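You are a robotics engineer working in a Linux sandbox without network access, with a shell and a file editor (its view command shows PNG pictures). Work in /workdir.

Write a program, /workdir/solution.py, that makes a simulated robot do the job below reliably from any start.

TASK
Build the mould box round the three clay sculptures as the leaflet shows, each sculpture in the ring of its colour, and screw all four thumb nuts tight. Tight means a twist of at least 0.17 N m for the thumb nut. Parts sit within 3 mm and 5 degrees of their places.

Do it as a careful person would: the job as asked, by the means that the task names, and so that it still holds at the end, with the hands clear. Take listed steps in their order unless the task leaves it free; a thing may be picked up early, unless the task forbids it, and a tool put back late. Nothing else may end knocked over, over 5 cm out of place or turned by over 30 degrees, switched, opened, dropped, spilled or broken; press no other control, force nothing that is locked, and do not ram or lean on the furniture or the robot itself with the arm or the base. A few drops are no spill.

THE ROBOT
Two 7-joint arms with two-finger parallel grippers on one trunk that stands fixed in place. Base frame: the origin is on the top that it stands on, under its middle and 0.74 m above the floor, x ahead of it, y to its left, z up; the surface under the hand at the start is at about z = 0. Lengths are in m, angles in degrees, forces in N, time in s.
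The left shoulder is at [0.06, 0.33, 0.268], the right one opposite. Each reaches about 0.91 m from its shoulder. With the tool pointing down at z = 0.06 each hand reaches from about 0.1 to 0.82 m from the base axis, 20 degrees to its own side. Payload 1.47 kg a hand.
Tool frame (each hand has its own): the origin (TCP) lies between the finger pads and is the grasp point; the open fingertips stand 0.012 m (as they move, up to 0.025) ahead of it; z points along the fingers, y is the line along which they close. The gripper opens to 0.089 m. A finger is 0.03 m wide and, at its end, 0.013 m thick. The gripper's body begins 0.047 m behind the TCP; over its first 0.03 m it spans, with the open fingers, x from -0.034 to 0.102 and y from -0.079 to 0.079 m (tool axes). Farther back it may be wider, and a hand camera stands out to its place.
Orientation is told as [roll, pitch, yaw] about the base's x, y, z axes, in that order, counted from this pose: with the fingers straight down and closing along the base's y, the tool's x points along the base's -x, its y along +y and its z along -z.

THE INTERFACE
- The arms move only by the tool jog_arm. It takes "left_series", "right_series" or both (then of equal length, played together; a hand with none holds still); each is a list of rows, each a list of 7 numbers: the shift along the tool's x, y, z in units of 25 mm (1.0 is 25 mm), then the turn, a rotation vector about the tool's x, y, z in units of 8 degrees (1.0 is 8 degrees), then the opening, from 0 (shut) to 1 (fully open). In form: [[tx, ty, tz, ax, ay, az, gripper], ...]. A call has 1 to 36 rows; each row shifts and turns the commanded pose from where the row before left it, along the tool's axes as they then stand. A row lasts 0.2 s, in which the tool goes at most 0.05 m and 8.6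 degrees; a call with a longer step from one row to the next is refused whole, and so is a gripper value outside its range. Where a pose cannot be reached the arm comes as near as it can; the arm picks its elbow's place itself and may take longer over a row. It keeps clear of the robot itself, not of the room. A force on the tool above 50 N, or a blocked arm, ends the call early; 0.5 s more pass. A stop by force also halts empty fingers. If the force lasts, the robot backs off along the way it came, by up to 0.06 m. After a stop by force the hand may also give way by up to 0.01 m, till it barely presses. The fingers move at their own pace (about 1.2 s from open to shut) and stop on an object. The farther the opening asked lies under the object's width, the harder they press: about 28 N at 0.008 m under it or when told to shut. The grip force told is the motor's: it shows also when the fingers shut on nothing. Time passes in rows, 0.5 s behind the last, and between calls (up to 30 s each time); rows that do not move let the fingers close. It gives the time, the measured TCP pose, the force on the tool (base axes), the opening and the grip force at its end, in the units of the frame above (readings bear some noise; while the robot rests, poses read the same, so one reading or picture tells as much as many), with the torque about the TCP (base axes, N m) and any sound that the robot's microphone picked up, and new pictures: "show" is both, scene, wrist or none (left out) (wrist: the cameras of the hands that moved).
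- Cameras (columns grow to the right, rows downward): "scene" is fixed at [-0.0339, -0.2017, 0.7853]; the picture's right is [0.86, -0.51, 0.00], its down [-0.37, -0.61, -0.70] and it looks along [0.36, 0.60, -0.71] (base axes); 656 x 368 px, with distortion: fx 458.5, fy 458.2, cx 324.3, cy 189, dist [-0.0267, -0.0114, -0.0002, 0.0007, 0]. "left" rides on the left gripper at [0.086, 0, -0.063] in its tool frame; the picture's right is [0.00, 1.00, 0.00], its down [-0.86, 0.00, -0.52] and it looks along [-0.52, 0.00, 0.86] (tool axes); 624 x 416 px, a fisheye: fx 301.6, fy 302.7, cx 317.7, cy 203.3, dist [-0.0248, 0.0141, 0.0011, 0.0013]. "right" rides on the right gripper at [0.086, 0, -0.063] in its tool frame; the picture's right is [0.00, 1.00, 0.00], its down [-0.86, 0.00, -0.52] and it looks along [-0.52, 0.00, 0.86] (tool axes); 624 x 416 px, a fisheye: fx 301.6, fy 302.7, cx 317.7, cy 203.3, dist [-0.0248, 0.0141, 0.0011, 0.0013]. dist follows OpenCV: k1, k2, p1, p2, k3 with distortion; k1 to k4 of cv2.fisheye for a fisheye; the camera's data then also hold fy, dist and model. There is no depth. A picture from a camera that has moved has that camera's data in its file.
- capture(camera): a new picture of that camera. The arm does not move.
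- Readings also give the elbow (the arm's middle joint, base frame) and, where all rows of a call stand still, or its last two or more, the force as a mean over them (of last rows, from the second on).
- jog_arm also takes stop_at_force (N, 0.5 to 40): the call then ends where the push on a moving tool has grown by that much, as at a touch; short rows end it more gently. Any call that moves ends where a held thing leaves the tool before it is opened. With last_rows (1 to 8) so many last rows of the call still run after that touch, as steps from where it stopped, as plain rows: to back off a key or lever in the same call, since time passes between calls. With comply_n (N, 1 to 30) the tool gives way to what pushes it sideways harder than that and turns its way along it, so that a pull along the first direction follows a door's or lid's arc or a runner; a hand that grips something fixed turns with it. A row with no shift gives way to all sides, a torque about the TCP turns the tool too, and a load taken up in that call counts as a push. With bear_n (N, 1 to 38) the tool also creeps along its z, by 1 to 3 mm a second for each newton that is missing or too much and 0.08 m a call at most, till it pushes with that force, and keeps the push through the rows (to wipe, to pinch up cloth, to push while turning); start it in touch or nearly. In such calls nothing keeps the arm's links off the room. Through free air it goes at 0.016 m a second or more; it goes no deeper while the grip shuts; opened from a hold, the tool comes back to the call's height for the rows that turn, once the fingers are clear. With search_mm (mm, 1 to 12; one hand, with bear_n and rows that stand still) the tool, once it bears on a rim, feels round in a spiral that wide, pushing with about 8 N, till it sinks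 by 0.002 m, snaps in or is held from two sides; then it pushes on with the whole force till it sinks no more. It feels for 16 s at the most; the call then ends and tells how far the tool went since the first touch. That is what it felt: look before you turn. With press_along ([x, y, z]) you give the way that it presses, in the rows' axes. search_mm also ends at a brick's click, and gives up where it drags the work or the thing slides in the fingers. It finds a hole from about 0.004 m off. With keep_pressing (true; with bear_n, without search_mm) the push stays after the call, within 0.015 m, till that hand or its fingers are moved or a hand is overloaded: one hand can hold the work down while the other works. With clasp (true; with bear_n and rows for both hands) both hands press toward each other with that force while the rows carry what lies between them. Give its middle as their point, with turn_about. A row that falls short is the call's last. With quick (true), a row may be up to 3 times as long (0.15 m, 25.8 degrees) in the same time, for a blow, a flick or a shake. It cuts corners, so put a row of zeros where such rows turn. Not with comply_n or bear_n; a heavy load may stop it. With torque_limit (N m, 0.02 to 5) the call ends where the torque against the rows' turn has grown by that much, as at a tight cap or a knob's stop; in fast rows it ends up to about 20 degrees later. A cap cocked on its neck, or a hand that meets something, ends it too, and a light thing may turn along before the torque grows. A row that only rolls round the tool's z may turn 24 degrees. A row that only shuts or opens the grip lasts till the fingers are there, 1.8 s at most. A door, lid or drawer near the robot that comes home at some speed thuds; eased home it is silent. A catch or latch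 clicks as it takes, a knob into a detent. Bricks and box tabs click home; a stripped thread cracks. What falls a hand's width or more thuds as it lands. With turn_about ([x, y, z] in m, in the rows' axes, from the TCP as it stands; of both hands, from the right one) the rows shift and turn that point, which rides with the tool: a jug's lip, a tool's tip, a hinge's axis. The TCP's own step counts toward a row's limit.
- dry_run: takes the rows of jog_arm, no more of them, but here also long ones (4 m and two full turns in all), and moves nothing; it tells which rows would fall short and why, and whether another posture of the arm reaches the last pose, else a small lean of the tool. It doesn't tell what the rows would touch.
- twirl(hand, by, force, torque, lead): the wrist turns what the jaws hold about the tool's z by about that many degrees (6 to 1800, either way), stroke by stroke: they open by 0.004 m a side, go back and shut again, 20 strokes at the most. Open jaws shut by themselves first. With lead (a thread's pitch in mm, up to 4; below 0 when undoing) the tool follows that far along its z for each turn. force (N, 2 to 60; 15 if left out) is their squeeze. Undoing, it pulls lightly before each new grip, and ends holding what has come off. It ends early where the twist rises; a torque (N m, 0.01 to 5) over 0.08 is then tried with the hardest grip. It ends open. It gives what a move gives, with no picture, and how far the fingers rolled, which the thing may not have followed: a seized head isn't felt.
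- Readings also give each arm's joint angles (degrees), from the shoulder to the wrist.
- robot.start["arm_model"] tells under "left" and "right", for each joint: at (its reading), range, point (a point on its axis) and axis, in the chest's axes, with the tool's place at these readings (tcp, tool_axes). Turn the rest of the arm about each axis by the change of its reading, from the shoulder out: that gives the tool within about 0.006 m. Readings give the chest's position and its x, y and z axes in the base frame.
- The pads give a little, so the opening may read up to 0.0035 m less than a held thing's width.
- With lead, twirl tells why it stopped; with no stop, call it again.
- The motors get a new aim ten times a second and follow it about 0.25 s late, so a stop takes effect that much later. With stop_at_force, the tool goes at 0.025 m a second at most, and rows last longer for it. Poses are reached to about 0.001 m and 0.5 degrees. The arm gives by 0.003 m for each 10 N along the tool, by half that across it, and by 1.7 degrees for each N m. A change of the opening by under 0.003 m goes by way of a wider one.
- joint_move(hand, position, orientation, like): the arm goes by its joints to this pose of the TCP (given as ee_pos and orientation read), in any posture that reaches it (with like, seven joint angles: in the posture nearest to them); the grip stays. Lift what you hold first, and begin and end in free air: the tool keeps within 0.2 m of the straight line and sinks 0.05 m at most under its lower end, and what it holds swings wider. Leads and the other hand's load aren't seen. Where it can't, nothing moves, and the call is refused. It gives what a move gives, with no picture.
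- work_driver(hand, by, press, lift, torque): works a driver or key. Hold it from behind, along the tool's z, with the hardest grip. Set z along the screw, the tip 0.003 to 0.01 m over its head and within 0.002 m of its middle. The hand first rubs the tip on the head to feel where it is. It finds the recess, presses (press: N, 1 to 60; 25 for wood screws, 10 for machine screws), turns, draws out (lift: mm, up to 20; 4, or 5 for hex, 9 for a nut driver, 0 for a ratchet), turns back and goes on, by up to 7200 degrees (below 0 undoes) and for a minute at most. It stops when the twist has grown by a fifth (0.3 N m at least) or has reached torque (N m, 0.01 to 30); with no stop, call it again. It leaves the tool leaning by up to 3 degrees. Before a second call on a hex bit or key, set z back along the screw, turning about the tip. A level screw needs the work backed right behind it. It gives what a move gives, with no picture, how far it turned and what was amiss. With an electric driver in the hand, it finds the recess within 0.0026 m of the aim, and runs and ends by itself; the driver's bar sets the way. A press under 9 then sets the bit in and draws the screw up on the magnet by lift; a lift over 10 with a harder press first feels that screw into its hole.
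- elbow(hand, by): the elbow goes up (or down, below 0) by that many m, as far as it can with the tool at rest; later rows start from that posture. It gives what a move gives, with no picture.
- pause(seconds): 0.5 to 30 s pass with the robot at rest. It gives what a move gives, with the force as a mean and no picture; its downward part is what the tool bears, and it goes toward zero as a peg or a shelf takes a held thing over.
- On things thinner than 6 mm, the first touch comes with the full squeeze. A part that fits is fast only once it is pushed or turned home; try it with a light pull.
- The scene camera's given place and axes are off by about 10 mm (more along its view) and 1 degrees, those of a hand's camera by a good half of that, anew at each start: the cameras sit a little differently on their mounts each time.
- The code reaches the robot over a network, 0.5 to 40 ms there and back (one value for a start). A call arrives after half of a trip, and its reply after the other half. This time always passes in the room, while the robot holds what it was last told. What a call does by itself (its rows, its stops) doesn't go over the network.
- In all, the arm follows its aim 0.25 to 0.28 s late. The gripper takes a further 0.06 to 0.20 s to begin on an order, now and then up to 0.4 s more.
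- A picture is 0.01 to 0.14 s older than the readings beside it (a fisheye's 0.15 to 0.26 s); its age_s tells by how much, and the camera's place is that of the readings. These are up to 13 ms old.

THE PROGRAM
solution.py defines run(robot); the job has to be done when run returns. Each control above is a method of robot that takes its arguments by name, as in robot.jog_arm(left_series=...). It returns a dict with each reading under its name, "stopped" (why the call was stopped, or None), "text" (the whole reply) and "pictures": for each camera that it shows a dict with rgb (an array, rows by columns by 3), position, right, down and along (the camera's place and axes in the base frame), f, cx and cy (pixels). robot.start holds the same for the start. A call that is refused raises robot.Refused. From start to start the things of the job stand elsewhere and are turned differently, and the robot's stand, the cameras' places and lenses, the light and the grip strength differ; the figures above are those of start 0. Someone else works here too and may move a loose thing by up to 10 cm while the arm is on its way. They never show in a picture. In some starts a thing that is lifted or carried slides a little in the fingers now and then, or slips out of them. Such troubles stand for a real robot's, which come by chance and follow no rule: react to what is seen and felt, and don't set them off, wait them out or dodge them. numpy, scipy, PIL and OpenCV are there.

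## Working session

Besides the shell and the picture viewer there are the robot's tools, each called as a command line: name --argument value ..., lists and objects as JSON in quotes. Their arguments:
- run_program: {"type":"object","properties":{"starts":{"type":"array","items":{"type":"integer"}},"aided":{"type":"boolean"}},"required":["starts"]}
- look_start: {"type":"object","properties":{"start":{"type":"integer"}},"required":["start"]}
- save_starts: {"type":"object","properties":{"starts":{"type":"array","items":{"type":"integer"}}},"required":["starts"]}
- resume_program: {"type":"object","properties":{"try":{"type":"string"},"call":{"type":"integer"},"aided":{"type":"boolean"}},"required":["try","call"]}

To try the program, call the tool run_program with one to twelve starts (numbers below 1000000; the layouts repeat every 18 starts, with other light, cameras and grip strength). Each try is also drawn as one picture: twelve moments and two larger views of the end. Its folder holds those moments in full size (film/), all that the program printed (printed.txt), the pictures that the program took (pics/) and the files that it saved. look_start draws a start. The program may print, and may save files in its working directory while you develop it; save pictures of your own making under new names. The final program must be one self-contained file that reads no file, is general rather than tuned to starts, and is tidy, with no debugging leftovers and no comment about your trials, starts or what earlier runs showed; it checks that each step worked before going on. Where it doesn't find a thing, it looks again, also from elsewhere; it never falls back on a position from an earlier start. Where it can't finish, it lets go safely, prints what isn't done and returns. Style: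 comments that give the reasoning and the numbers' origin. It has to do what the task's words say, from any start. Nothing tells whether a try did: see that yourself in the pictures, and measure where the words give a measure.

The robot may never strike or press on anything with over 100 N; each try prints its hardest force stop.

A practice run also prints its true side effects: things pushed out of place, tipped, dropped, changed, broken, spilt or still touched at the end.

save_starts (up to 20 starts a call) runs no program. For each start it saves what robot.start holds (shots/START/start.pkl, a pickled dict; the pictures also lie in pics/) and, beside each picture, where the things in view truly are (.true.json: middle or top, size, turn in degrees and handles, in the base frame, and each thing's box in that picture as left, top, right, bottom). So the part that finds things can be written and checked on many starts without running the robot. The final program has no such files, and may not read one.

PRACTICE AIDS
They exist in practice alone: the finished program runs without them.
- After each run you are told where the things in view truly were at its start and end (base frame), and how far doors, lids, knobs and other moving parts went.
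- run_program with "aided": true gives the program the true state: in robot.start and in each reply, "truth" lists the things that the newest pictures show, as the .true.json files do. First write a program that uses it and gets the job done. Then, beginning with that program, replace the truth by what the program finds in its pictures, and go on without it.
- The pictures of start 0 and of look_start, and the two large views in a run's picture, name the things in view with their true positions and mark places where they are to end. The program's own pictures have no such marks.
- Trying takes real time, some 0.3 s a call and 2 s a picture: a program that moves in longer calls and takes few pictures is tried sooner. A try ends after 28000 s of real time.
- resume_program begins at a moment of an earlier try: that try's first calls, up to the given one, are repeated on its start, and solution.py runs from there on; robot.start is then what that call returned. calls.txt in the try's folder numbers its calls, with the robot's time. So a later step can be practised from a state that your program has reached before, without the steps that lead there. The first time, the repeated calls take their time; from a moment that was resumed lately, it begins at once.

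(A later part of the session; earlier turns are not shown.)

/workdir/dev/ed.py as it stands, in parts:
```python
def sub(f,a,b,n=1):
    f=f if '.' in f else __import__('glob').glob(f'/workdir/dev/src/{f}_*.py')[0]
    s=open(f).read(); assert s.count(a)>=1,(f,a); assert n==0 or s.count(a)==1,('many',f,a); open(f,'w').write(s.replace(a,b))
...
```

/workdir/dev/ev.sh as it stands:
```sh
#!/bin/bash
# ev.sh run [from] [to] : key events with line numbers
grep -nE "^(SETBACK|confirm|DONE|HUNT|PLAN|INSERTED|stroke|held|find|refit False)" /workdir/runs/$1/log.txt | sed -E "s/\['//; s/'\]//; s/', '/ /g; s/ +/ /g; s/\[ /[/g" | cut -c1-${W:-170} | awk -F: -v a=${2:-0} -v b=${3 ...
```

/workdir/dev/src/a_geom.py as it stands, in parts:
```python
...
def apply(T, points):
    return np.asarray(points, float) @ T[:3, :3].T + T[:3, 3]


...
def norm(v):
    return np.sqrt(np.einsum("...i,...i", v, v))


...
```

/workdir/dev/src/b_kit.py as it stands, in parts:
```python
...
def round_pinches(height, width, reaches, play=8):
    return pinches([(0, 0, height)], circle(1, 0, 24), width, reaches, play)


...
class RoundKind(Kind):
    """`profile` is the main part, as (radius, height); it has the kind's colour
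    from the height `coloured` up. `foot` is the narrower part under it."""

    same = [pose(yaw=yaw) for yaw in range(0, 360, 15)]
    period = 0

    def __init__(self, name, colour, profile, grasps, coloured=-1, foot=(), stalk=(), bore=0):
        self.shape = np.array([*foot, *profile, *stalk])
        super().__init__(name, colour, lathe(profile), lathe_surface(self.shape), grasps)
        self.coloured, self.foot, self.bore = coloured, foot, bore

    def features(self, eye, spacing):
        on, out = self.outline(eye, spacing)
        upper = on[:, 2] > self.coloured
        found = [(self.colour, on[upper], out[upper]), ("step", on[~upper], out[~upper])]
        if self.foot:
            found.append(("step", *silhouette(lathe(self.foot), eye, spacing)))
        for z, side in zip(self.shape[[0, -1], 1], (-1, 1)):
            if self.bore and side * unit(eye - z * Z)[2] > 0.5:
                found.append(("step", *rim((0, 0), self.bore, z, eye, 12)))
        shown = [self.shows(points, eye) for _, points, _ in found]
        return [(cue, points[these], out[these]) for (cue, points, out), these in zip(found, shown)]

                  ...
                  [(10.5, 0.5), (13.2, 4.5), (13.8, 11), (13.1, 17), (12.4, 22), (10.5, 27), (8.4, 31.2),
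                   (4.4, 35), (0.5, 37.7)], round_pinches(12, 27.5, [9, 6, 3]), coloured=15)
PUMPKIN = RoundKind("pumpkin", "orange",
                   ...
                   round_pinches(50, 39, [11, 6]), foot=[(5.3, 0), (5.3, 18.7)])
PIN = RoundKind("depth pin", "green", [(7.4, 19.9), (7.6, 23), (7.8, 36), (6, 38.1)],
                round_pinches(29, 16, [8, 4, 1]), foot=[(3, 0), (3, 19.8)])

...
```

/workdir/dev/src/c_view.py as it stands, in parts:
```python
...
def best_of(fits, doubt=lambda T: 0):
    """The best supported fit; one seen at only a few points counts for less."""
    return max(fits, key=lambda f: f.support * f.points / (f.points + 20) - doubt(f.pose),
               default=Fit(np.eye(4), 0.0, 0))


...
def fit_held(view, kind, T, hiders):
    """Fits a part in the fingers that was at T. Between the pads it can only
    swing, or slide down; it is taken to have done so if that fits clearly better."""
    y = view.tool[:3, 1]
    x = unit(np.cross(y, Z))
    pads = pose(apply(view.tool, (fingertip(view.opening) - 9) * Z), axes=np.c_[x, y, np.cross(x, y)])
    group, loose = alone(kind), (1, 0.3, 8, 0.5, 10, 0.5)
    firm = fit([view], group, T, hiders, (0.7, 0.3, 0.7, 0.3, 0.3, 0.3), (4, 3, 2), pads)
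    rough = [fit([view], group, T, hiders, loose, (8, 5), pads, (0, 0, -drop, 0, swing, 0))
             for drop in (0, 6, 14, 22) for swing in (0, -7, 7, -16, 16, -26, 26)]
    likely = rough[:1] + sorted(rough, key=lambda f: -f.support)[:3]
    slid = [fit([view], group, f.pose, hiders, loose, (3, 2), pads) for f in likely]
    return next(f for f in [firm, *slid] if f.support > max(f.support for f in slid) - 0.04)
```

```bash
cd /workdir/dev; ls /workdir/runs | tail -12; ./ev.sh 016_start1 | head -30; cat ln.sh; cat t6.py; cat t8.py; cat t10.py
```

```text
012_start4
013_start1
013_start3
014_start3
014_start6
015_start1
015_start3
015_start6
016_start1
016_start13
016_start3
016_start6
17:find True 0.77/1876 0.41/1558 0.33/2316 0.29/1408 tray [343.9 197.1 15. ] yaw -90.1 tilt 0.0
18:find True 0.75/648 0.39/651 0.28/670 0.18/657 rack [232.6 695.4 8.5] yaw -99.9 tilt 0.0
19:find True 0.37/1635 0.38/1633 0.35/1562 0.33/1559 trestle [456.3 670.3 7. ] yaw -78.5 tilt 0.0
20:find True 1.00/149 0.00/0 0.61/41 0.33/40 acorn [198. 165.6 19.1] yaw 3.7 tilt 0.0 | err [0. -0.4 0.1] yaw -79.0 tilt 0
21:find True 0.99/152 0.00/0 0.00/8 0.00/0 pumpkin [108.6 208.5 16.7] yaw 3.7 tilt 0.0 | err [0.6 -0.5 -0.3] yaw -60.0 tilt 0
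22:find True 0.76/426 0.26/129 0.29/146 0.17/413 cottage [192.7 289.4 27.5] yaw 3.0 tilt 0.0 | err [0.7 -0.6 -0.5] yaw -89.0 tilt 0
24:PLAN acorn cost 11.1 goal [217. -50. 31. -216. 4. 6. 0.] [305. 11. 45. -51. -6. -5. 0.]
40:held 0.95/66 0.95/65 0.95/65 0.95/65 0.95/65 moved [-0.2 -0. -0.2] [-0. 0. -0.] acorn [362.6 389.4 169.4] yaw -130.0 tilt 0.1 | err [0.6 -0.6 0.4] yaw 147.0 tilt 0
48:INSERTED acorn True [-0.1 -0.2 0. ]
56:confirm True 0.86/115 off [0.1 -0.4 -0.1] acorn [361.4 387.5 33.1] yaw -129.9 tilt 0.0 | err [0.4 0.5 0.1] yaw 146.0 tilt 0
57:DONE acorn 98s cpu 35
58:PLAN pumpkin cost 18.7 goal [136. -68. 31. -183. 1. 15. 0.] [283. 18. 45. -208. 7. 13. 0.]
72:SETBACK stopped in row 7 (left hand): the held thing left the tool; the commanded pose is now the measured one
86:HUNT True 1.00/73 1.00/72 1.00/71 1.00/71 pumpkin [89.2 212.1 16. ] yaw -79.5 tilt 82.8 | err [0.2 0.1 -0. ] yaw -72.0 tilt 90
99:confirm False 0.00/94 off [0. 0. 0.] pumpkin [324.1 420.5 30.7] yaw -99.9 tilt 0.0 | err [235.1 208.5 14.7] yaw -72.0 tilt 90
100:HUNT True 0.96/190 0.97/185 0.97/190 0.95/187 pumpkin [89.5 211.6 16. ] yaw -71.5 tilt 90.1 | err [0.5 -0.4 0. ] yaw -72.0 tilt 90
101:SETBACK no way was found to grip the pumpkin
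126:confirm False 0.00/104 off [0. 0. 0.] pumpkin [324. 420.4 30.7] yaw -99.9 tilt 0.0 | err [235. 208.4 14.7] yaw -72.0 tilt 90
127:HUNT True 0.98/193 0.96/190 0.99/193 0.96/190 pumpkin [89.7 211.7 16.1] yaw -71.6 tilt 89.8 | err [0.7 -0.3 0.1] yaw -72.0 tilt 90
128:SETBACK no way was found to grip the pumpkin
153:confirm False 0.00/94 off [0. 0. 0.] pumpkin [324.1 420.2 30.7] yaw -99.9 tilt 0.0 | err [235.1 208.2 14.7] yaw -72.0 tilt 90
154:HUNT True 0.96/195 0.94/189 0.96/195 0.94/192 pumpkin [89.6 211.6 16.6] yaw -71.9 tilt 89.9 | err [0.6 -0.4 0.6] yaw -72.0 tilt 90
155:SETBACK no way was found to grip the pumpkin
179:confirm False 0.00/94 off [0. 0. 0.] pumpkin [324.1 420.5 30.7] yaw -100.0 tilt 0.0 | err [235.1 208.5 14.7] yaw -72.0 tilt 90
180:HUNT True 0.92/130 0.85/137 0.91/130 0.85/137 pumpkin [89.8 211.7 16.2] yaw 108.7 tilt 89.3 | err [0.8 -0.3 0.2] yaw -72.0 tilt 90
181:SETBACK no way was found to grip the pumpkin
206:confirm False 0.00/103 off [0. 0. 0.] pumpkin [323.9 420.1 30.7] yaw -99.9 tilt 0.0 | err [234.9 208.1 14.7] yaw -72.0 tilt 90
207:HUNT True 0.98/194 0.96/189 0.98/194 0.96/191 pumpkin [89.4 211.7 16.5] yaw -71.4 tilt 89.7 | err [0.4 -0.3 0.5] yaw -72.0 tilt 90
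208:SETBACK no way was found to grip the pumpkin
233:confirm False 0.00/94 off [0. 0. 0.] pumpkin [324.1 420.4 30.7] yaw -99.9 tilt 0.0 | err [235.1 208.4 14.7] yaw -72.0 tilt 90
#!/bin/bash
sed -n "$2,$3p" /workdir/runs/$1/log.txt | sed -E "s/\['//; s/'\]//; s/', '/ /g; s/ +/ /g; s/\[ /[/g; s/ jog_a//" | cut -c1-${W:-190}
from vt import *
from t2 import world
# smoke test: whole job against a fake robot is too long; here only Scene.survey + choose on stored pictures
M=mk(np.array([-5.6,3.4,-1.6,.42,.38,.2])); d='../runs/006_start1/'
vs=[V(d+f'cal{i}.pkl',M) for i in (0,6,11,14,17,18)]
rd=pickle.load(open('/workdir/shots/1/start.pkl','rb'))
class R:
    start=rd
    def dry_run(s,**k): return {'text':'every row'}
j=Job(R()); t=time.time(); j.scene.survey(vs); print('survey',time.time()-t)
for th in j.scene.things: print(th.kind.name, th.known and (place_of(th)[:3,3],round(yaw_of(place_of(th)))))
for kind,carrier,places,lead in j.steps():
    waiting=j.scene.of_kind(kind); seats=[Seat(carrier,T@A,lead) for T in places for A in kind.same]
    while waiting:
        t=time.time()
        part=min(waiting,key=lambda p:j.effort(kind,place_of(p),seats,j.scene.room(p))); p=j.choose(part,seats)
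        print(kind.name,round(p.cost,1),any(p.seat is s for s in seats),j.hand.polar(place_of(part)@p.grasp.tool).round(),j.hand.polar(place_of(p.seat)@p.grasp.tool).round(),round(time.time()-t,1))
        part.put(place_of(p.seat),p.seat.carrier); waiting.remove(part); taken=apply(p.seat.offset,kind.middle)
        seats=[s for s in seats if norm(apply(s.offset,kind.middle)-taken)>10]
from vt import *
import sys
run=sys.argv[1]; ims=[]
for a in sys.argv[2:]:
    n,name=a.split(':'); v=LV(run,int(n)); kind=globals()[name]; T=true(v,kind,v.tool[:3,3]); m=apply(T,kind.middle); h=min(int(kind.size*.5/v.pixel_size(m)),170)
    hid=[(k,P) for k,P in v.things if not (k is kind and norm(apply(P,k.middle)-m)<15)]
    ims.append(cv2.resize(draw(v,[(alone(kind),T,hid)],max(2,260//h),(m,h)),(520,520),interpolation=cv2.INTER_AREA))
mont(ims,3,'../v/a.png')
from vt import *
import sys
# raw crops: run n:x,y,z,half ...
run=sys.argv[1]; ims=[]
for a in sys.argv[2:]:
    n,p=a.split(':'); v=LV(run,int(n)); *m,r=map(float,p.split(',')); m=np.array(m); h=max(int(r/v.pixel_size(m)),8)
    ims.append(cv2.resize(draw(v,[],max(2,160//h),(m,h)),(300,300),interpolation=cv2.INTER_AREA))
mont(ims,5,'../v/a.png')
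```

```bash
cd /workdir/dev; ./ln.sh 016_start1 58 104; python3 t10.py 016_start1 $(grep -m1 -n "xxxx" /dev/null) $(sed -n 87,99p ../runs/016_start1/log.txt | grep capture | sed -E 's/.*#([0-9]+) .*/\1:89,212,16,150/')
```

```text
PLAN pumpkin cost 18.7 goal [136. -68. 31. -183. 1. 15. 0.] [283. 18. 45. -208. 7. 13. 0.]
 #49 106s L32 p[110.7 203.7 121.9] o[-0.1 -15.2 108.7] F[-0. -0.1 -0.3] T0.0 w49.3 
 #50 capture
refit True 0.94/63 pumpkin [108.1 208.5 16.7] yaw 3.7 tilt 0.0 | err [0.1 -0.5 -0.3] yaw -60.0 tilt 0
 #51 112s L11 stop_a=7.0 p[110.3 203.6 39. ] o[-0.1 -15.2 108.7] F[-0.4 -0.3 -0.4] T0.01 w49.3 
 miss [0.8 -0.6 -0.9] [0.2 -0. -0.1]
 #52 113s L3 stop_a=7.0 p[109.1 204.4 36.2] o[-0.1 -15.2 108.7] F[0.3 0.1 -0.6] T0.0 w49.3 
 miss [-0.4 0.2 -0.7] [0.2 -0. -0.1]
 #53 114s L3 stop_a=7.0 p[109.3 203.5 31.4] o[-0.1 -15.2 108.8] F[0. 0.5 -0.3] T0.0 w49.3 
 miss [-0.2 -0.7 0.5] [0.2 -0. 0. ]
 #54 115s L1 p[109.2 203.5 31.5] o[-0.1 -15.2 108.7] F[0. -0.1 0.3] T-0.01 w33.5 
 #55 117s L2 stop_a=14.0 p[109.6 204.4 51.6] o[-0.1 -15.2 108.7] F[-0.9 -0.4 0. ] T-0.02 w33.5 
 miss [0.1 0.2 0.7] [0.2 -0. -0.1]
 #57 118s L17 p[167.4 163.2 184. ] o[0.3 -14.9 116.1] F[0.2 0. -0.7] T-0.01 w0.0 STOP row 7 : the held thing left the tool 
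SETBACK stopped in row 7 (left hand): the held thing left the tool; the commanded pose is now the measured one
 #58 120s L1 p[167.4 163.2 183.5] o[0.3 -14.9 115.6] F[0.1 0. 0. ] T-0.01 w50.0 
 #59 121s L3 p[166.8 164. 203.2] o[0.3 -14.9 115.6] F[-0.7 -0.1 -0.3] T-0.01 w50.0 
 #61 124s L9 p[341.5 47.7 275.5] o[0. -0.2 134.9] F[0.4 -0.3 0.3] T0.0 w88.8 
 #62 capture
 #64 126s L12 p[455.6 364.5 278.9] o[0.1 -0.1 -175.3] F[-0.3 0.2 -0. ] T-0.04 w88.8 
 #65 capture
 #67 130s L12 p[289. 653.6 278.8] o[-0.1 0.1 -125.2] F[-0.4 0.1 -0.4] T0.0 w88.8 
 #68 capture
refit True 0.87/791 base [346.7 432.7 57. ] yaw -99.9 tilt 0.0 | err [0.7 -0.3 0. ] yaw -100.0 tilt 0
refit True 0.78/1079 tray [343.9 197.2 15. ] yaw -90.2 tilt 0.0
refit True 0.72/456 rack [233.1 695.6 8.5] yaw -99.9 tilt 0.0
refit True 0.83/814 trestle [456.4 670.3 7. ] yaw -78.4 tilt 0.0
refit True 0.81/163 cottage [192.9 289.4 27.5] yaw 3.0 tilt 0.0 | err [0.9 -0.6 -0.5] yaw -89.0 tilt 0
HUNT True 1.00/73 1.00/72 1.00/71 1.00/71 pumpkin [89.2 212.1 16. ] yaw -79.5 tilt 82.8 | err [0.2 0.1 -0. ] yaw -72.0 tilt 90
 #70 142s L35 p[112.4 208. 155.9] o[0.1 0.3 -14.5] F[-0.1 0.3 -0.1] T-0.04 w88.8 
 #71 capture
 #72 dry left hand would fall short: row 3 (row 3: the arm would meet the robot's body; short by 0.023 m and 7.0 degrees; no clear posture reaches the last pose from here)
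 #73 dry left hand would fall short: row 5 (row 5: the arm would meet the robot's body; short by 0.022 m and 6.0 degrees; no clear posture reaches the last pose from here)
 #75 150s L33 p[77.6 197.9 155.9] o[-0.1 -0.1 -134.4] F[0. 0.1 -0.1] T0.0 w88.8 
 #76 capture
refit True 0.87/981 base [346.6 432.9 57. ] yaw -99.9 tilt 0.0 | err [0.6 -0.1 0. ] yaw -100.0 tilt 0
refit True 0.82/1537 tray [343.8 197.3 15. ] yaw -90.3 tilt 0.0
refit True 0.72/456 rack [233.1 695.6 8.5] yaw -99.9 tilt 0.0
refit True 0.70/942 trestle [456.4 670.4 7. ] yaw -78.4 tilt 0.0
refit True 0.88/190 pumpkin [89.4 212. 16. ] yaw -79.4 tilt 82.8 | err [0.4 0. -0. ] yaw -72.0 tilt 90
refit True 0.77/249 cottage [192.7 289.7 27.5] yaw 3.0 tilt 0.0 | err [0.7 -0.3 -0.5] yaw -89.0 tilt 0
confirm False 0.00/94 off [0. 0. 0.] pumpkin [324.1 420.5 30.7] yaw -99.9 tilt 0.0 | err [235.1 208.5 14.7] yaw -72.0 tilt 90
HUNT True 0.96/190 0.97/185 0.97/190 0.95/187 pumpkin [89.5 211.6 16. ] yaw -71.5 tilt 90.1 | err [0.5 -0.4 0. ] yaw -72.0 tilt 90
SETBACK no way was found to grip the pumpkin
 #78 165s L12 p[341.6 71.4 275.5] o[-0.3 -0.1 -144.9] F[0.3 0.1 -0.2] T-0.04 w88.8 
 #79 capture
 #81 168s L12 p[440.6 378.5 275.9] o[-0.1 0.1 -95.1] F[-0. 0.5 0. ] T0.0 w88.8 
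```

View /workdir/v/a.png

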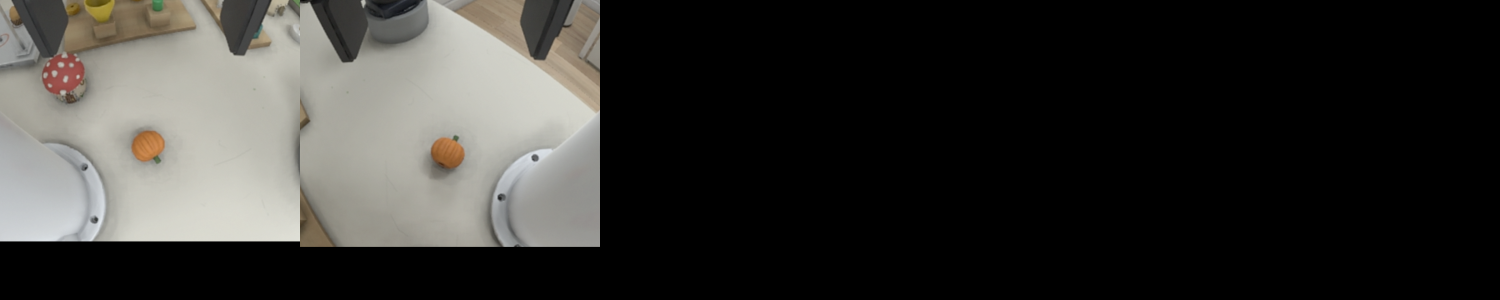

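```bash
cd /workdir/dev; for r in ../runs/01[3-6]*; do b=$(basename $r); grep -n -B4 "^SETBACK.*left the tool" $r/log.txt | sed -E "s/ +/ /g; s/\[ /[/g; s/ jog_a//" | cut -c1-150 | sed "s/^/$b /" ; done | head -50
```

```text
015_start1 432- #310 589s L6 stop_a=7.0 p[294.7 683.5 87.2] o[-0.1 0. -99.8] F[0.5 1. -0.7] T0.01 w20.8 
015_start1 433- #311 590s L1 p[294.7 683.5 87.1] o[-0.2 0. -99.7] F[0.3 0. 0.1] T0.04 w4.7 
015_start1 434- #312 591s L2 stop_a=14.0 p[294.5 683.6 107. ] o[-0.1 0. -99.8] F[0.2 -0.1 0.3] T-0.02 w4.7 
015_start1 435- #313 593s L13 p[353.1 598.5 211.8] o[-0.2 0. -97.4] F[1.6 -1.5 0.1] T0.03 w0.0 STOP row 7 : the held thing left the tool 
015_start1 436:SETBACK stopped in row 7 (left hand): the held thing left the tool; the commanded pose is now the measured one
015_start6 675- #498 876s L2 p[228.7 647.6 94.9] o[0.1 -6. -110.3] F[0.1 0. -0.2] T-0.04 w20.9 
015_start6 676- #499 878s L1 p[228.7 647.5 94.8] o[0.1 -6. -110.4] F[0.2 -0. 0.2] T-0.04 w5.0 
015_start6 677- #500 879s L2 stop_a=14.0 p[229.9 645.2 114.6] o[0. -6. -110.4] F[0.6 -0.7 -1.4] T-0.02 w5.6 
015_start6 678- #501 880s L14 p[231.7 647.6 192.9] o[0.1 -5.4 -110.6] F[0.1 -0.2 0.3] T0.03 w0.2 STOP row 4 : the held thing left the tool 
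015_start6 679:SETBACK stopped in row 4 (left hand): the held thing left the tool; the commanded pose is now the measured one
016_start1 68- #54 115s L1 p[109.2 203.5 31.5] o[-0.1 -15.2 108.7] F[0. -0.1 0.3] T-0.01 w33.5 
016_start1 69- #55 117s L2 stop_a=14.0 p[109.6 204.4 51.6] o[-0.1 -15.2 108.7] F[-0.9 -0.4 0. ] T-0.02 w33.5 
016_start1 70- miss [0.1 0.2 0.7] [0.2 -0. -0.1]
016_start1 71- #57 118s L17 p[167.4 163.2 184. ] o[0.3 -14.9 116.1] F[0.2 0. -0.7] T-0.01 w0.0 STOP row 7 : the held thing left the tool 
016_start1 72:SETBACK stopped in row 7 (left hand): the held thing left the tool; the commanded pose is now the measured one
016_start3 628- #463 798s L1 p[349.8 217.2 34.8] o[0. 0.2 165. ] F[0. -0. 0.4] T-0.02 w24.2 
016_start3 629- #464 799s L2 stop_a=14.0 p[349.8 218.1 54.8] o[0. 0.2 165.1] F[0.1 0.2 -1. ] T0.0 w24.2 
016_start3 630- miss [0.1 -0.1 -0.1] [-0.1 -0.2 0.2]
016_start3 631- #466 801s L15 p[374.2 314. 179.3] o[0.3 0.1 179.3] F[-0.4 -0.1 0. ] T0.0 w0.2 STOP row 7 : the held thing left the tool {'heard': 'thud'}
016_start3 632:SETBACK stopped in row 7 (left hand): the held thing left the tool; the commanded pose is now the measured one
016_start6 775- #594 939s L1 p[352. 271.1 38.5] o[0. -15. 135.] F[-0. 0.2 0.1] T-0.04 w24.7 
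016_start6 776- #595 940s L2 stop_a=14.0 p[351.7 271.6 58.4] o[0. -15. 134.9] F[0.9 0.2 0.2] T0.0 w0.2 
016_start6 777- miss [-0. 0.1 -1.2] [0. 0. -0.]
016_start6 778- #597 941s L11 p[354.3 270.7 60.1] o[-0.3 -14.6 135. ] F[1.7 -0.2 2.4] T0.04 w0.2 STOP row 1 : the held thing left the tool 
016_start6 779:SETBACK stopped in row 1 (left hand): the held thing left the tool; the commanded pose is now the measured one
```

```bash
cd /workdir/dev; ./ev.sh 016_start13 960; W=170 ./ln.sh 016_start13 1062 1078
```

```text
975:held 0.61/56 0.71/55 0.71/55 0.71/55 0.71/55 moved [-1.5 -0. -0.1] [0. -2.6 0. ] depth pin [357.3 95.1 189.3] yaw -5.5 tilt 2.8 | err [-0.7 0.1 0.3] yaw -5.0 tilt 0
979:INSERTED depth pin False [0.2 0.4 18.8]
987:held 0.73/55 0.73/55 0.73/55 0.73/55 0.73/55 moved [-0. -0. 0.] [0. -0. 0.] depth pin [360.6 95.6 189.7] yaw -5.3 tilt 0.2 | err [-0.4 -0.4 -0.3] yaw -5.0 tilt 3
997:INSERTED depth pin False [-0.3 0. 18. ]
1005:held 0.71/56 0.71/56 0.76/34 0.71/56 0.71/56 moved [-21. 0.1 2.6] [-0. -37.3 -0. ] depth pin [352. 91.7 184.2] yaw -11.5 tilt 37.4 | err [-9. -4.3 -7.8] yaw -5.0 til
1019:INSERTED depth pin True [-0.7 -2.8 -2.5]
1027:confirm False 0.41/61 off [-5.9 -3.7 -1.2] depth pin [360.9 95.9 101. ] yaw -5.3 tilt 0.0 | err [-1.1 -0.1 -9. ] yaw -61.0 tilt 90
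1028:SETBACK the depth pin is not seen to sit as it should
1039:HUNT True 0.71/81 0.51/83 0.71/81 0.53/89 depth pin [361.9 96.4 109.9] yaw -60.5 tilt 88.0 | err [-0.1 0.4 -0.1] yaw -61.0 tilt 90
1053:confirm False 0.25/144 off [-4.7 -3.2 -4.1] depth pin [360.4 96. 101. ] yaw -95.2 tilt 0.0 | err [-1.6 0. -9. ] yaw -61.0 tilt 90
1054:HUNT True 0.80/402 0.53/426 0.79/402 0.50/426 depth pin [362. 96.4 109.9] yaw -61.8 tilt 89.6 | err [-0. 0.4 -0.1] yaw -61.0 tilt 90
1055:PLAN depth pin cost 29.8 REST tilt 0 [374. -40. 132. -291. 20. -9. 0.] [515. -10. 38. -260. -66. -12. 0.]
1072:held 0.56/43 0.56/43 0.56/43 0.55/44 0.55/44 moved [0.2 0.1 0.3] [-0. 0. 0.] depth pin [567.1 214.1 192.6] yaw -0.2 tilt 0.2 | err [0.1 0.1 0.6] yaw 73.0 tilt 1
1074:SETBACK stopped in row 18 (left hand): the arm was blocked (hand on something outside); the commanded pose is now the measured one
1081:held 0.60/43 0.57/44 0.57/44 0.55/44 0.61/31 moved [0. 0.1 0.1] [-0. 0. 0.] depth pin [362.1 98.6 179.4] yaw -61.8 tilt 89.4 | err [0.1 -0.4 0.4] yaw -61.0 tilt 90
1091:INSERTED depth pin True [-0.6 -0.1 -0.2]
1118:confirm False 0.22/144 off [-4.6 -2.3 -4.2] depth pin [360.3 96.1 101. ] yaw -95.3 tilt 0.0 | err [-0.7 -0.9 -9. ] yaw -61.0 tilt 90
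1119:HUNT True 0.77/412 0.50/424 0.76/410 0.50/423 depth pin [361. 96.7 110.3] yaw -61.8 tilt 91.6 | err [0. -0.3 0.3] yaw -61.0 tilt 90
1120:PLAN depth pin cost 34.3 REST tilt 0 [376. -41. 130. -293. 33. -2. 0.] [500. -13. 41. -182. -2. -60. 0.]
1139:held 0.53/30 1.00/20 1.00/20 1.00/20 1.00/29 moved [2.2 0.1 -0.1] [-0. 1.9 0. ] depth pin [567.4 212.8 192.4] yaw 90.0 tilt 2.0 | err [-0.6 -0.2 2.4] yaw 160.0 tilt 
1149:INSERTED depth pin True [-0. 0.1 2. ]
1156:confirm True 1.00/26 off [0.4 -0.2 0.2] depth pin [567. 213. 19.] yaw 90.0 tilt 0.0 | err [0. 0. 0.1] yaw 160.0 tilt 0
1157:PLAN depth pin cost 6.1 goal [522. -13. 50. -107. -7. 2. 0.] [382. -38. 132. -118. -7. 3. 0.]
1173:held 0.71/56 0.73/55 0.73/55 0.73/55 0.73/55 moved [-0.3 -0. -0.1] [-0. -0. 0.] depth pin [361.1 96.1 191.9] yaw 55.0 tilt 0.2 | err [-0.9 0.1 -0.1] yaw 125.0 tilt 2
1186:INSERTED depth pin True [-0.3 -0.3 -0. ]
1194:confirm True 0.84/94 off [-0.1 0.3 0.3] depth pin [360.3 96. 101. ] yaw 54.7 tilt 0.0 | err [0.3 -0. 0. ] yaw 126.0 tilt 0
1195:DONE depth pin 1439s cpu 121
 miss [-0.3 -0.3 -0.7] [-0.1 0. -0.3]
 #813 1296s L3 stop_a=7.0 p[345.5 88. 133.5] o[-1.1 -22. 28.5] F[-0.1 0. -0.2] T0.01 w32.3 
 miss [0.4 -0. 1.3] [-0.1 0. -0.3]
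 #814 1297s L1 p[345.5 88. 133.4] o[-1.1 -22. 28.5] F[0. -0.2 -0.1] T0.01 w15.6 
 #815 1298s L2 stop_a=14.0 p[345.3 87.3 153.2] o[-1.2 -21.9 28.5] F[0.2 -0.5 -0.3] T-0.03 w15.6 
 miss [0.2 -0.7 1. ] [-0.3 0.1 -0.3]
 #817 1303s L19 p[497.3 239.8 210.6] o[0. 67.7 89.8] F[0. -0.1 -0.2] T0.03 w15.6 
 #818 capture
 #820 1304s L5 p[567.3 237.8 211.2] o[0. 67.7 89.8] F[0.6 -0.3 0.1] T-0.02 w15.6 
 #821 capture
held 0.56/43 0.56/43 0.56/43 0.55/44 0.55/44 moved [0.2 0.1 0.3] [-0. 0. 0.] depth pin [567.1 214.1 192.6] yaw -0.2 tilt 0.2 | err [0.1 0.1 0.6] yaw 73.0 tilt 1
 #822 1312s L19 stop_a=7.0 p[574.4 239.1 71.5] o[-3.7 67.5 86.3] F[-0.7 -0.2 -0.1] T-0.02 w15.6 STOP row 18 : the arm was blocked (hand on something outside) {'the left w
SETBACK stopped in row 18 (left hand): the arm was blocked (hand on something outside); the commanded pose is now the measured one
 #823 1313s L2 stop_a=14.0 p[573.3 239.9 90.4] o[-3.3 67.6 86.6] F[-0.4 0. 0. ] T0.02 w15.6 {'the left wrist leant on something, up to 15 N': ' hardest press of base, tru
 miss [-1.1 0.8 -1.1] [-0.1 0.2 -0.1]
 #825 1318s L20 p[310.6 149.5 203.8] o[-0.7 -22. 28.5] F[0.3 -0.3 -0.1] T-0.05 w15.6 {'hardest press of base, trunk or arm so far': '54 N'}
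 #826 capture
```

```bash
cd /workdir/dev; sed -n 1073p ../runs/016_start13/log.txt; sed -n 17,23p ../runs/016_start13/log.txt; ls ../runs/016_start13 ../runs/016_start13/film; ls ../shots/13/pics
```

```text
  #822 1312s jog_a L19 stop_a=7.0 p[574.4 239.1  71.5] o[-3.7 67.5 86.3] F[-0.7 -0.2 -0.1] T-0.02 w15.6 STOP row 18 : the arm was blocked (hand on something outside) {'the left wrist leant on something, up to 56 N': '', 'hardest press of base, trunk or arm so far': '54 N'}
find True ['0.83/1056', '0.28/1507', '0.17/2046', '0.40/659'] tray [ 376.  -200.1   15. ] yaw -97.4 tilt 0.0
find True ['0.76/1021', '0.74/1021', '0.76/1021', '0.30/1085'] rack [239.7 300.8   8.5] yaw -89.4 tilt 0.0
find True ['0.32/1688', '0.37/1673', '0.33/1722', '0.31/1733'] trestle [433.7 297.8   7. ] yaw -91.9 tilt 0.0
find True ['0.98/133', '0.53/51', '0.30/48', '0.38/78'] acorn [ 205.6 -156.4   19.1] yaw 1.1 tilt 0.0 | err [-0.4 -0.4  0.1] yaw -84.0 tilt 0
find True ['0.93/130', '0.00/72', '0.00/9', '0.03/78'] pumpkin [198.8 -84.4  16.7] yaw 5.3 tilt 0.0 | err [-0.2 -0.4 -0.3] yaw -116.0 tilt 0
find True ['0.87/186', '0.21/87', '0.25/113', '0.08/108'] cottage [ 118.7 -135.    27.5] yaw 1.0 tilt 0.0 | err [-1.3 -1.  -0.5] yaw -90.0 tilt 0
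mount [-0.68 -5.    6.73] [0.3  0.23 0.54]
../runs/016_start13:
calls.txt
film
film.png
log.txt
looks.pkl
pics
printed.txt
solution.py

../runs/016_start13/film:
00_0s.png
01_68s.png
02_121s.png
03_168s.png
04_237s.png
05_332s.png
06_510s.png
07_720s.png
08_889s.png
09_1042s.png
10_1284s.png
11_1439s.png
000_left.json
000_left.png
000_left.true.json
000_right.json
000_right.png
000_right.true.json
000_scene.json
000_scene.png
000_scene.true.json
```

View /workdir/shots/13/pics/000_scene.png

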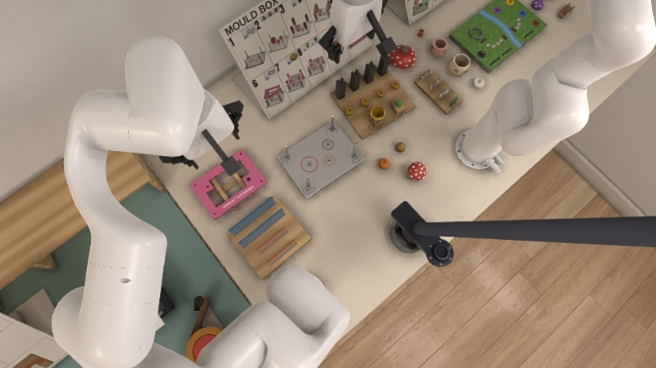

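```bash
cd /workdir/dev; grep -n -B3 "^held.*depth pin" ../runs/016_start13/log.txt | grep capture | head -3; grep -n -B3 "^held.*funnel" ../runs/016_start13/log.txt | grep capture | head -3; N=$(grep -B3 "^held.*depth pin" ../runs/016_start13/log.txt | grep capture | head -1 | sed -E 's/.*#([0-9]+) .*/\1/'); M=$(grep -B3 "^held.*funnel" ../runs/016_start13/log.txt | grep capture | head -1 | sed -E 's/.*#([0-9]+) .*/\1/'); python3 t8.py 016_start13 $N:PIN $M:FUNNEL; cp ../v/a.png ../v/b.png; python3 t8.py 016_start3 269:SHORT_WALL 272:SHORT_WALL; python3 -c "
import cv2,numpy as np
a=cv2.imread('../v/a.png')[:, :1040];b=cv2.imread('../v/b.png')[:, :1040];cv2.imwrite('../v/a.png',np.vstack([b,a]))"
```

```text
973-  #749 capture
985-  #758 capture
1003-  #770 capture
934-  #722 capture
```

View /workdir/v/a.png

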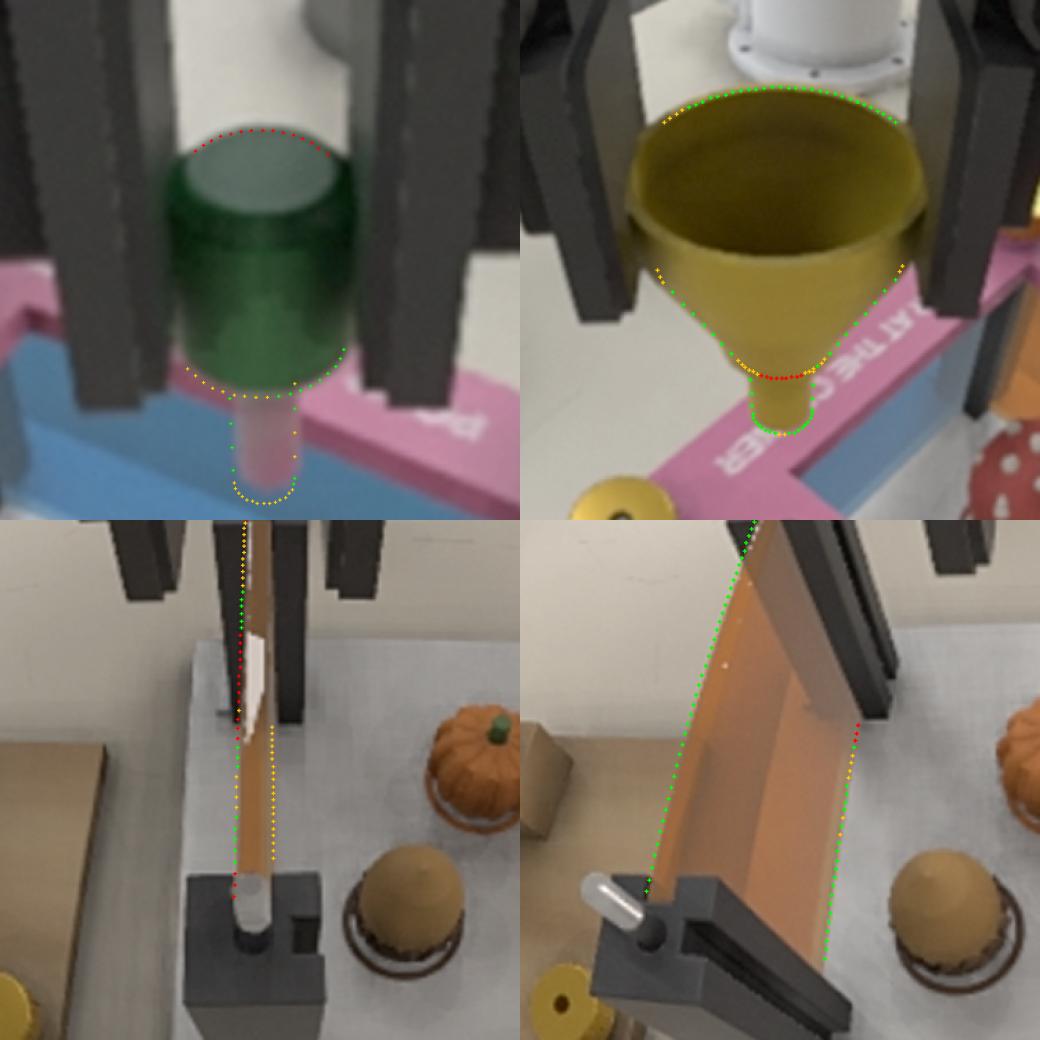

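```bash
cd /workdir/dev; for r in 016_start3 016_start6 016_start13; do echo $r; grep -E "^INSERTED|search|^DONE" ../runs/$r/log.txt | sed -E 's/^INSERTED .* (True|False) \[ *([-0-9.]+) +([-0-9.]+) +([-0-9.]+) *\]/\1:\4/; s/^  #.*search.*/S/; s/^DONE (.*) ([0-9]+)s cpu.*/<\1 \2>\n/' | tr '\n' ' ' | sed 's/True/T/g; s/False/F/g'; echo; done; grep -h -A2 -B1 "search" ../runs/016_start6/log.txt | sed -E "s/ +/ /g; s/\[ /[/g; s/ jog_a//" | cut -c1-260 | head -24
```

```text
016_start3
F:9.2 F:8.4 T:-0.2 <acorn 125>  F:9.4 T:-0.1 <pumpkin 177>  T:1. <cottage 217>  S T:0.2 <corner post 257>  S T:0.5 <corner post 301>  T:0. <corner post 340>  T:0.5 <corner post 378>  T:-0.1 <short wall 457>  S T:-0.2 <short wall 508>  T:1.1 <long wall 543>  T:-0.2 <long wall 575>  T:-0.2 <clamp frame 607>  T:-0.2 <thumb nut 786>  F:5.8 F:7. T:1.8 <thumb nut 998>  F:6.3 F:5.6 T:-0. <thumb nut 1153>  F:5.5 T:0.1 <thumb nut 1305>  T:0.3 <funnel 1340>  F:17.6 T:-0.4 <depth pin 1384>  
016_start6
T:-0.6 <acorn 93>  T:-0.3 <pumpkin 130>  F:8.3 T:1.1 <cottage 184>  S T:0.2 <corner post 232>  T:0. <corner post 266>  T:-0.2 <corner post 303>  S T:0.9 <corner post 347>  T:0.1 <short wall 380>  T:-0.3 <short wall 416>  T:-0.4 <long wall 448>  T:-0.2 <long wall 482>  T:-0.1 <clamp frame 514>  F:5.9 T:-0.2 <thumb nut 666>  T:0.1 <thumb nut 799>  T:1.6 <thumb nut 928>  F:5.9 T:-0.4 <thumb nut 1128>  T:-0.1 <funnel 1161>  F:18.9 F:18.7 S T:-0.8 <depth pin 1222>  
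016_start13
T:0.1 <acorn 98>  T:0.7 <pumpkin 133>  T:0.9 <cottage 171>  T:-0. <corner post 205>  T:0.5 <corner post 238>  T:0.3 <corner post 272>  T:-0. <corner post 311>  T:-0.1 <short wall 353>  T:0.8 S T:1.8 <short wall 439>  T:-0.1 <long wall 474>  T:0.2 <long wall 510>  T:0.1 <clamp frame 543>  T:0. <thumb nut 689>  F:5.8 F:7.2 S T:0.3 <thumb nut 844>  T:0.2 <thumb nut 980>  F:6.7 F:6.1 S T:0.9 <thumb nut 1142>  T:-0. <funnel 1176>  F:18.8 F:18. S T:-2.5 T:-0.2 T:2. T:-0. <depth pin 1439>  
 #135 213s L11 stop_a=7.0 p[240.8 497.7 175.5] o[-0.5 0.8 -94.5] F[0.8 -0.9 -1.3] T0.01 w22.0 STOP row 1 : force 
 #136 226s L3 bear_n=6 search=4 p[241.1 497.3 95.7] o[-0.5 0.8 -94.5] F[0.4 0. -0.5] T0.0 w22.0 
 #137 227s L3 stop_a=7.0 p[241. 497.3 88.9] o[-0.5 0.8 -94.5] F[-1.2 -0.2 -0.1] T0.0 w22.0 STOP row 2 : force 
INSERTED corner post True [-0. -0.1 0.2]
--
 #215 331s L8 stop_a=4 p[229.9 340.8 206.8] o[0.2 -7.9 174.9] F[-1.1 0.2 -0.2] T0.01 w21.9 STOP row 6 : force 
 #216 340s L3 bear_n=6 search=4 p[230.6 341.9 126.9] o[0.1 -8.1 175. ] F[0.1 -0.1 0.4] T-0.02 w21.9 {'the left tool went since the first touch': [0.0003, 0.0011, -0.08]}
 #217 342s L5 stop_a=7.0 p[230.6 342.2 108.1] o[0.1 -8.2 175. ] F[-0.4 -0.4 1.1] T0.03 w21.9 STOP row 4 : force 
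INSERTED corner post True [0.3 0.5 0.9]
--
 #771 1211s L16 stop_a=4 p[315.8 465.8 151.1] o[0.3 2.4 -154.7] F[-0.1 -0.1 0.1] T0.02 w15.7 STOP row 16 : force 
 #772 1216s L3 bear_n=6 search=4 p[313.1 465.6 131.5] o[1.2 2.2 -154.6] F[-0.6 -0.7 3.8] T-0.01 w15.7 STOP row 3 : it sank and bears again, or is held from two sides {'the left tool went since the first touch': [-0.0031, -0.0003, -0.0196]}
INSERTED depth pin True [-1.6 -0.2 -0.8]
 #773 1217s L1 p[313.1 465.6 131.4] o[1.2 2.2 -154.6] F[0. 0. 0.1] T0.0 w32.6 
```

```bash
cd /workdir/dev; cat ed.py; cat > e1.py <<'EOF'
from ed import *
# pin: shiny top, chamfers
sub('b','''    """`profile` is the main part, as (radius, height); it has the kind's colour
    from the height `coloured` up. `foot` is the narrower part under it."""''','''    """`profile` is the main part, as (radius, height); it shows the kind's colour
    between the heights `coloured`. `foot` is the narrower part under it."""''')
sub('b','coloured=-1, foot','coloured=(-1, 99), foot')
sub('b','''        upper = on[:, 2] > self.coloured
        found = [(self.colour, on[upper], out[upper]), ("step", on[~upper], out[~upper])]''','''        plain = (on[:, 2] < self.coloured[0]) | (on[:, 2] > self.coloured[1])
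        found = [(self.colour, on[~plain], out[~plain]), ("step", on[plain], out[plain])]''')
sub('b','coloured=15)','coloured=(15, 99))')
sub('b','''[(7.4, 19.9), (7.6, 23), (7.8, 36), (6, 38.1)],
                round_pinches(29, 16, [8, 4, 1]), foot=[(3, 0), (3, 19.8)])''','''[(6.8, 20), (7.7, 21.5), (7.8, 36), (6.2, 38.1)],
                round_pinches(29, 16, [8, 4, 1]), coloured=(0, 37), foot=[(2, 0), (2.9, 1.2), (2.9, 19.9)])''')
sub('c','''    return next(f for f in [firm, *slid] if f.support > max(f.support for f in slid) - 0.04)''','''

    def doubt(P):
        moved = norm(apply(P, kind.body) - apply(firm.pose, kind.body)).max()
        return min(moved, 1) * 0.04 + min(moved, 25) * 0.003

    return best_of([firm, *slid], doubt)''')
EOF
python3 e1.py; sed -i 'N;s/likely\]\n$/likely]/;P;D' src/c_view.py; tail -12 src/c_view.py; cat t12.py; cat pf5.py | head -40
```

```text
def sub(f,a,b,n=1):
    f=f if '.' in f else __import__('glob').glob(f'/workdir/dev/src/{f}_*.py')[0]
    s=open(f).read(); assert s.count(a)>=1,(f,a); assert n==0 or s.count(a)==1,('many',f,a); open(f,'w').write(s.replace(a,b))
def between(f,a,b,new):
    f=f if '.' in f else __import__('glob').glob(f'/workdir/dev/src/{f}_*.py')[0]
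    s=open(f).read(); i=s.index(a); j=s.index(b,i) if b else len(s); open(f,'w').write(s[:i]+new+s[j:])
    group, loose = alone(kind), (1, 0.3, 8, 0.5, 10, 0.5)
    firm = fit([view], group, T, hiders, (0.7, 0.3, 0.7, 0.3, 0.3, 0.3), (4, 3, 2), pads)
    rough = [fit([view], group, T, hiders, loose, (8, 5), pads, (0, 0, -drop, 0, swing, 0))
             for drop in (0, 6, 14, 22) for swing in (0, -7, 7, -16, 16, -26, 26)]
    likely = rough[:1] + sorted(rough, key=lambda f: -f.support)[:3]
    slid = [fit([view], group, f.pose, hiders, loose, (3, 2), pads) for f in likely]

    def doubt(P):
        moved = norm(apply(P, kind.body) - apply(firm.pose, kind.body)).max()
        return min(moved, 1) * 0.04 + min(moved, 25) * 0.003

    return best_of([firm, *slid], doubt)
from vt import *
import re,sys
def heldviews(run):
    n=None; out=[]; first=False
    for l in open(f'../runs/{run}/log.txt'):
        if l.startswith('PLAN'): first='goal' in l
        m=re.match(r'  #(\d+) capture',l)
        if m: n=int(m[1])
        if l.startswith('held') and first:
            first=False; kind=[k for k in NAMES.values() if k.name in l][0]
            p=np.array(re.search(r'[a-z] \[([^\]]*)\] yaw',l)[1].split(),float); yaw=float(re.search(r'\] yaw (\S+)',l)[1])
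            out.append((n,kind,p,yaw))
    return out
def find_held(view,kind,T,hiders):
    y=view.tool[:3,1]; x=unit(np.cross(y,Z))
    pads=pose(apply(view.tool,(0,0,fingertip(view.opening)-9)),axes=np.c_[x,y,np.cross(x,y)])
    spread=(1,0.3,8,0.5,10,0.5)
    rough=[fit([view],alone(kind),T,hiders,spread,(8,5),pads,(0,0,-drop,0,swing,0)) for drop in (0,6,14,22) for swing in (0,-7,7,-16,16,-26,26)]
    fits=[fit([view],alone(kind),f.pose,hiders,spread,(3,2),pads) for f in [rough[0]]+sorted(rough,key=lambda f:-f.support)[:3]]
    return fits[0] if fits[0].support>best_of(fits).support-0.05 else best_of(fits),pads
if __name__=='__main__':
  rng=np.random.default_rng(0); rows=[]
  for run in sys.argv[1:]:
    for n,kind,p,yaw in heldviews(run):
        v=LV(run,n); ts=[t for t in v.truth if NAMES.get(t['name']) is kind and norm(np.array(t['centre'])*1000-p)<25]
        if not ts or ts[0]['tilt']>1: continue
        t=ts[0]; mid=(kind.surface.min(0)+kind.surface.max(0))/2; T=pose(yaw=yaw); T=shifted(T,np.array(t['centre'])*1000-apply(T,mid))
        t0=time.time(); f,pads=find_held(v,kind,T,v.things); dt=time.time()-t0
        s=f'{run[-1]} {n} {kind.name:11s} {dt:.1f}s null {fit([v],alone(kind),T,v.things,(.5,.3,.5,.3,.3,.3),(3,2),pads).support:.2f} '
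        for slip in ((0,0,0,0,0,0),(0,0,4,0,3,0),(0,0,15,0,-8,0)):
            if any(slip): f,_=find_held(v,kind,nudged(T,np.array(slip),pads[:3,:3],pads[:3,3]),v.things)
            s+=f'| {f.support:.2f} {((f.pose-T)[:3,3]@pads[:3,:3]).round(1)} {tilt_of(f.pose):.1f} '
        rows.append((kind.name,re.sub(' +',' ',s)))
  for r in sorted(rows): print(r[1])
from pf import *
from t7 import meas
def g(kind):
    out=[]
    for run in ('014_start3','014_start6'):
        for k,n in meas(run):
            if k is kind:
                v=LV(run,n); T=true(v,kind,v.tool[:3,3])
                if T is not None and norm((T[:3,3]-v.tool[:3,3])[:2])<40: out.append((v,T,(run,tuple(T[:3,3].round()))))
    return out
if __name__=='__main__':
  profit(ACORN,[(12.8,12),(13.3,17),(13,22),(11.5,27),(9,31),(5,35),(0.5,38)],g(ACORN),fix=(1,3,5,7,9,11,12),zmin=14)
  profit(PUMPKIN,[(9.5, 1), (13.3, 4), (15.7, 8), (16.6, 14), (15.7, 20), (12, 24), (8, 26)],g(PUMPKIN),fix=(0,3,5,7,9,11,12))
  profit(COTTAGE,[(26, 32), (25.6, 36), (23.5, 42), (18, 48), (10, 53.5), (2, 55)],g(COTTAGE),fix=(3,5,7,8,10))
  profit(FUNNEL,[(7.5, 20), (13,31), (17, 41), (19, 48), (20, 54)],g(FUNNEL),fix=(3,5,7))
  profit(PIN,[(7,21),(8,23),(8,36.5),(6.5,38)],g(PIN))
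  profit(NUT,[(11.5,5),(12.2,6),(12.2,13),(11.5,14)],g(NUT))
```

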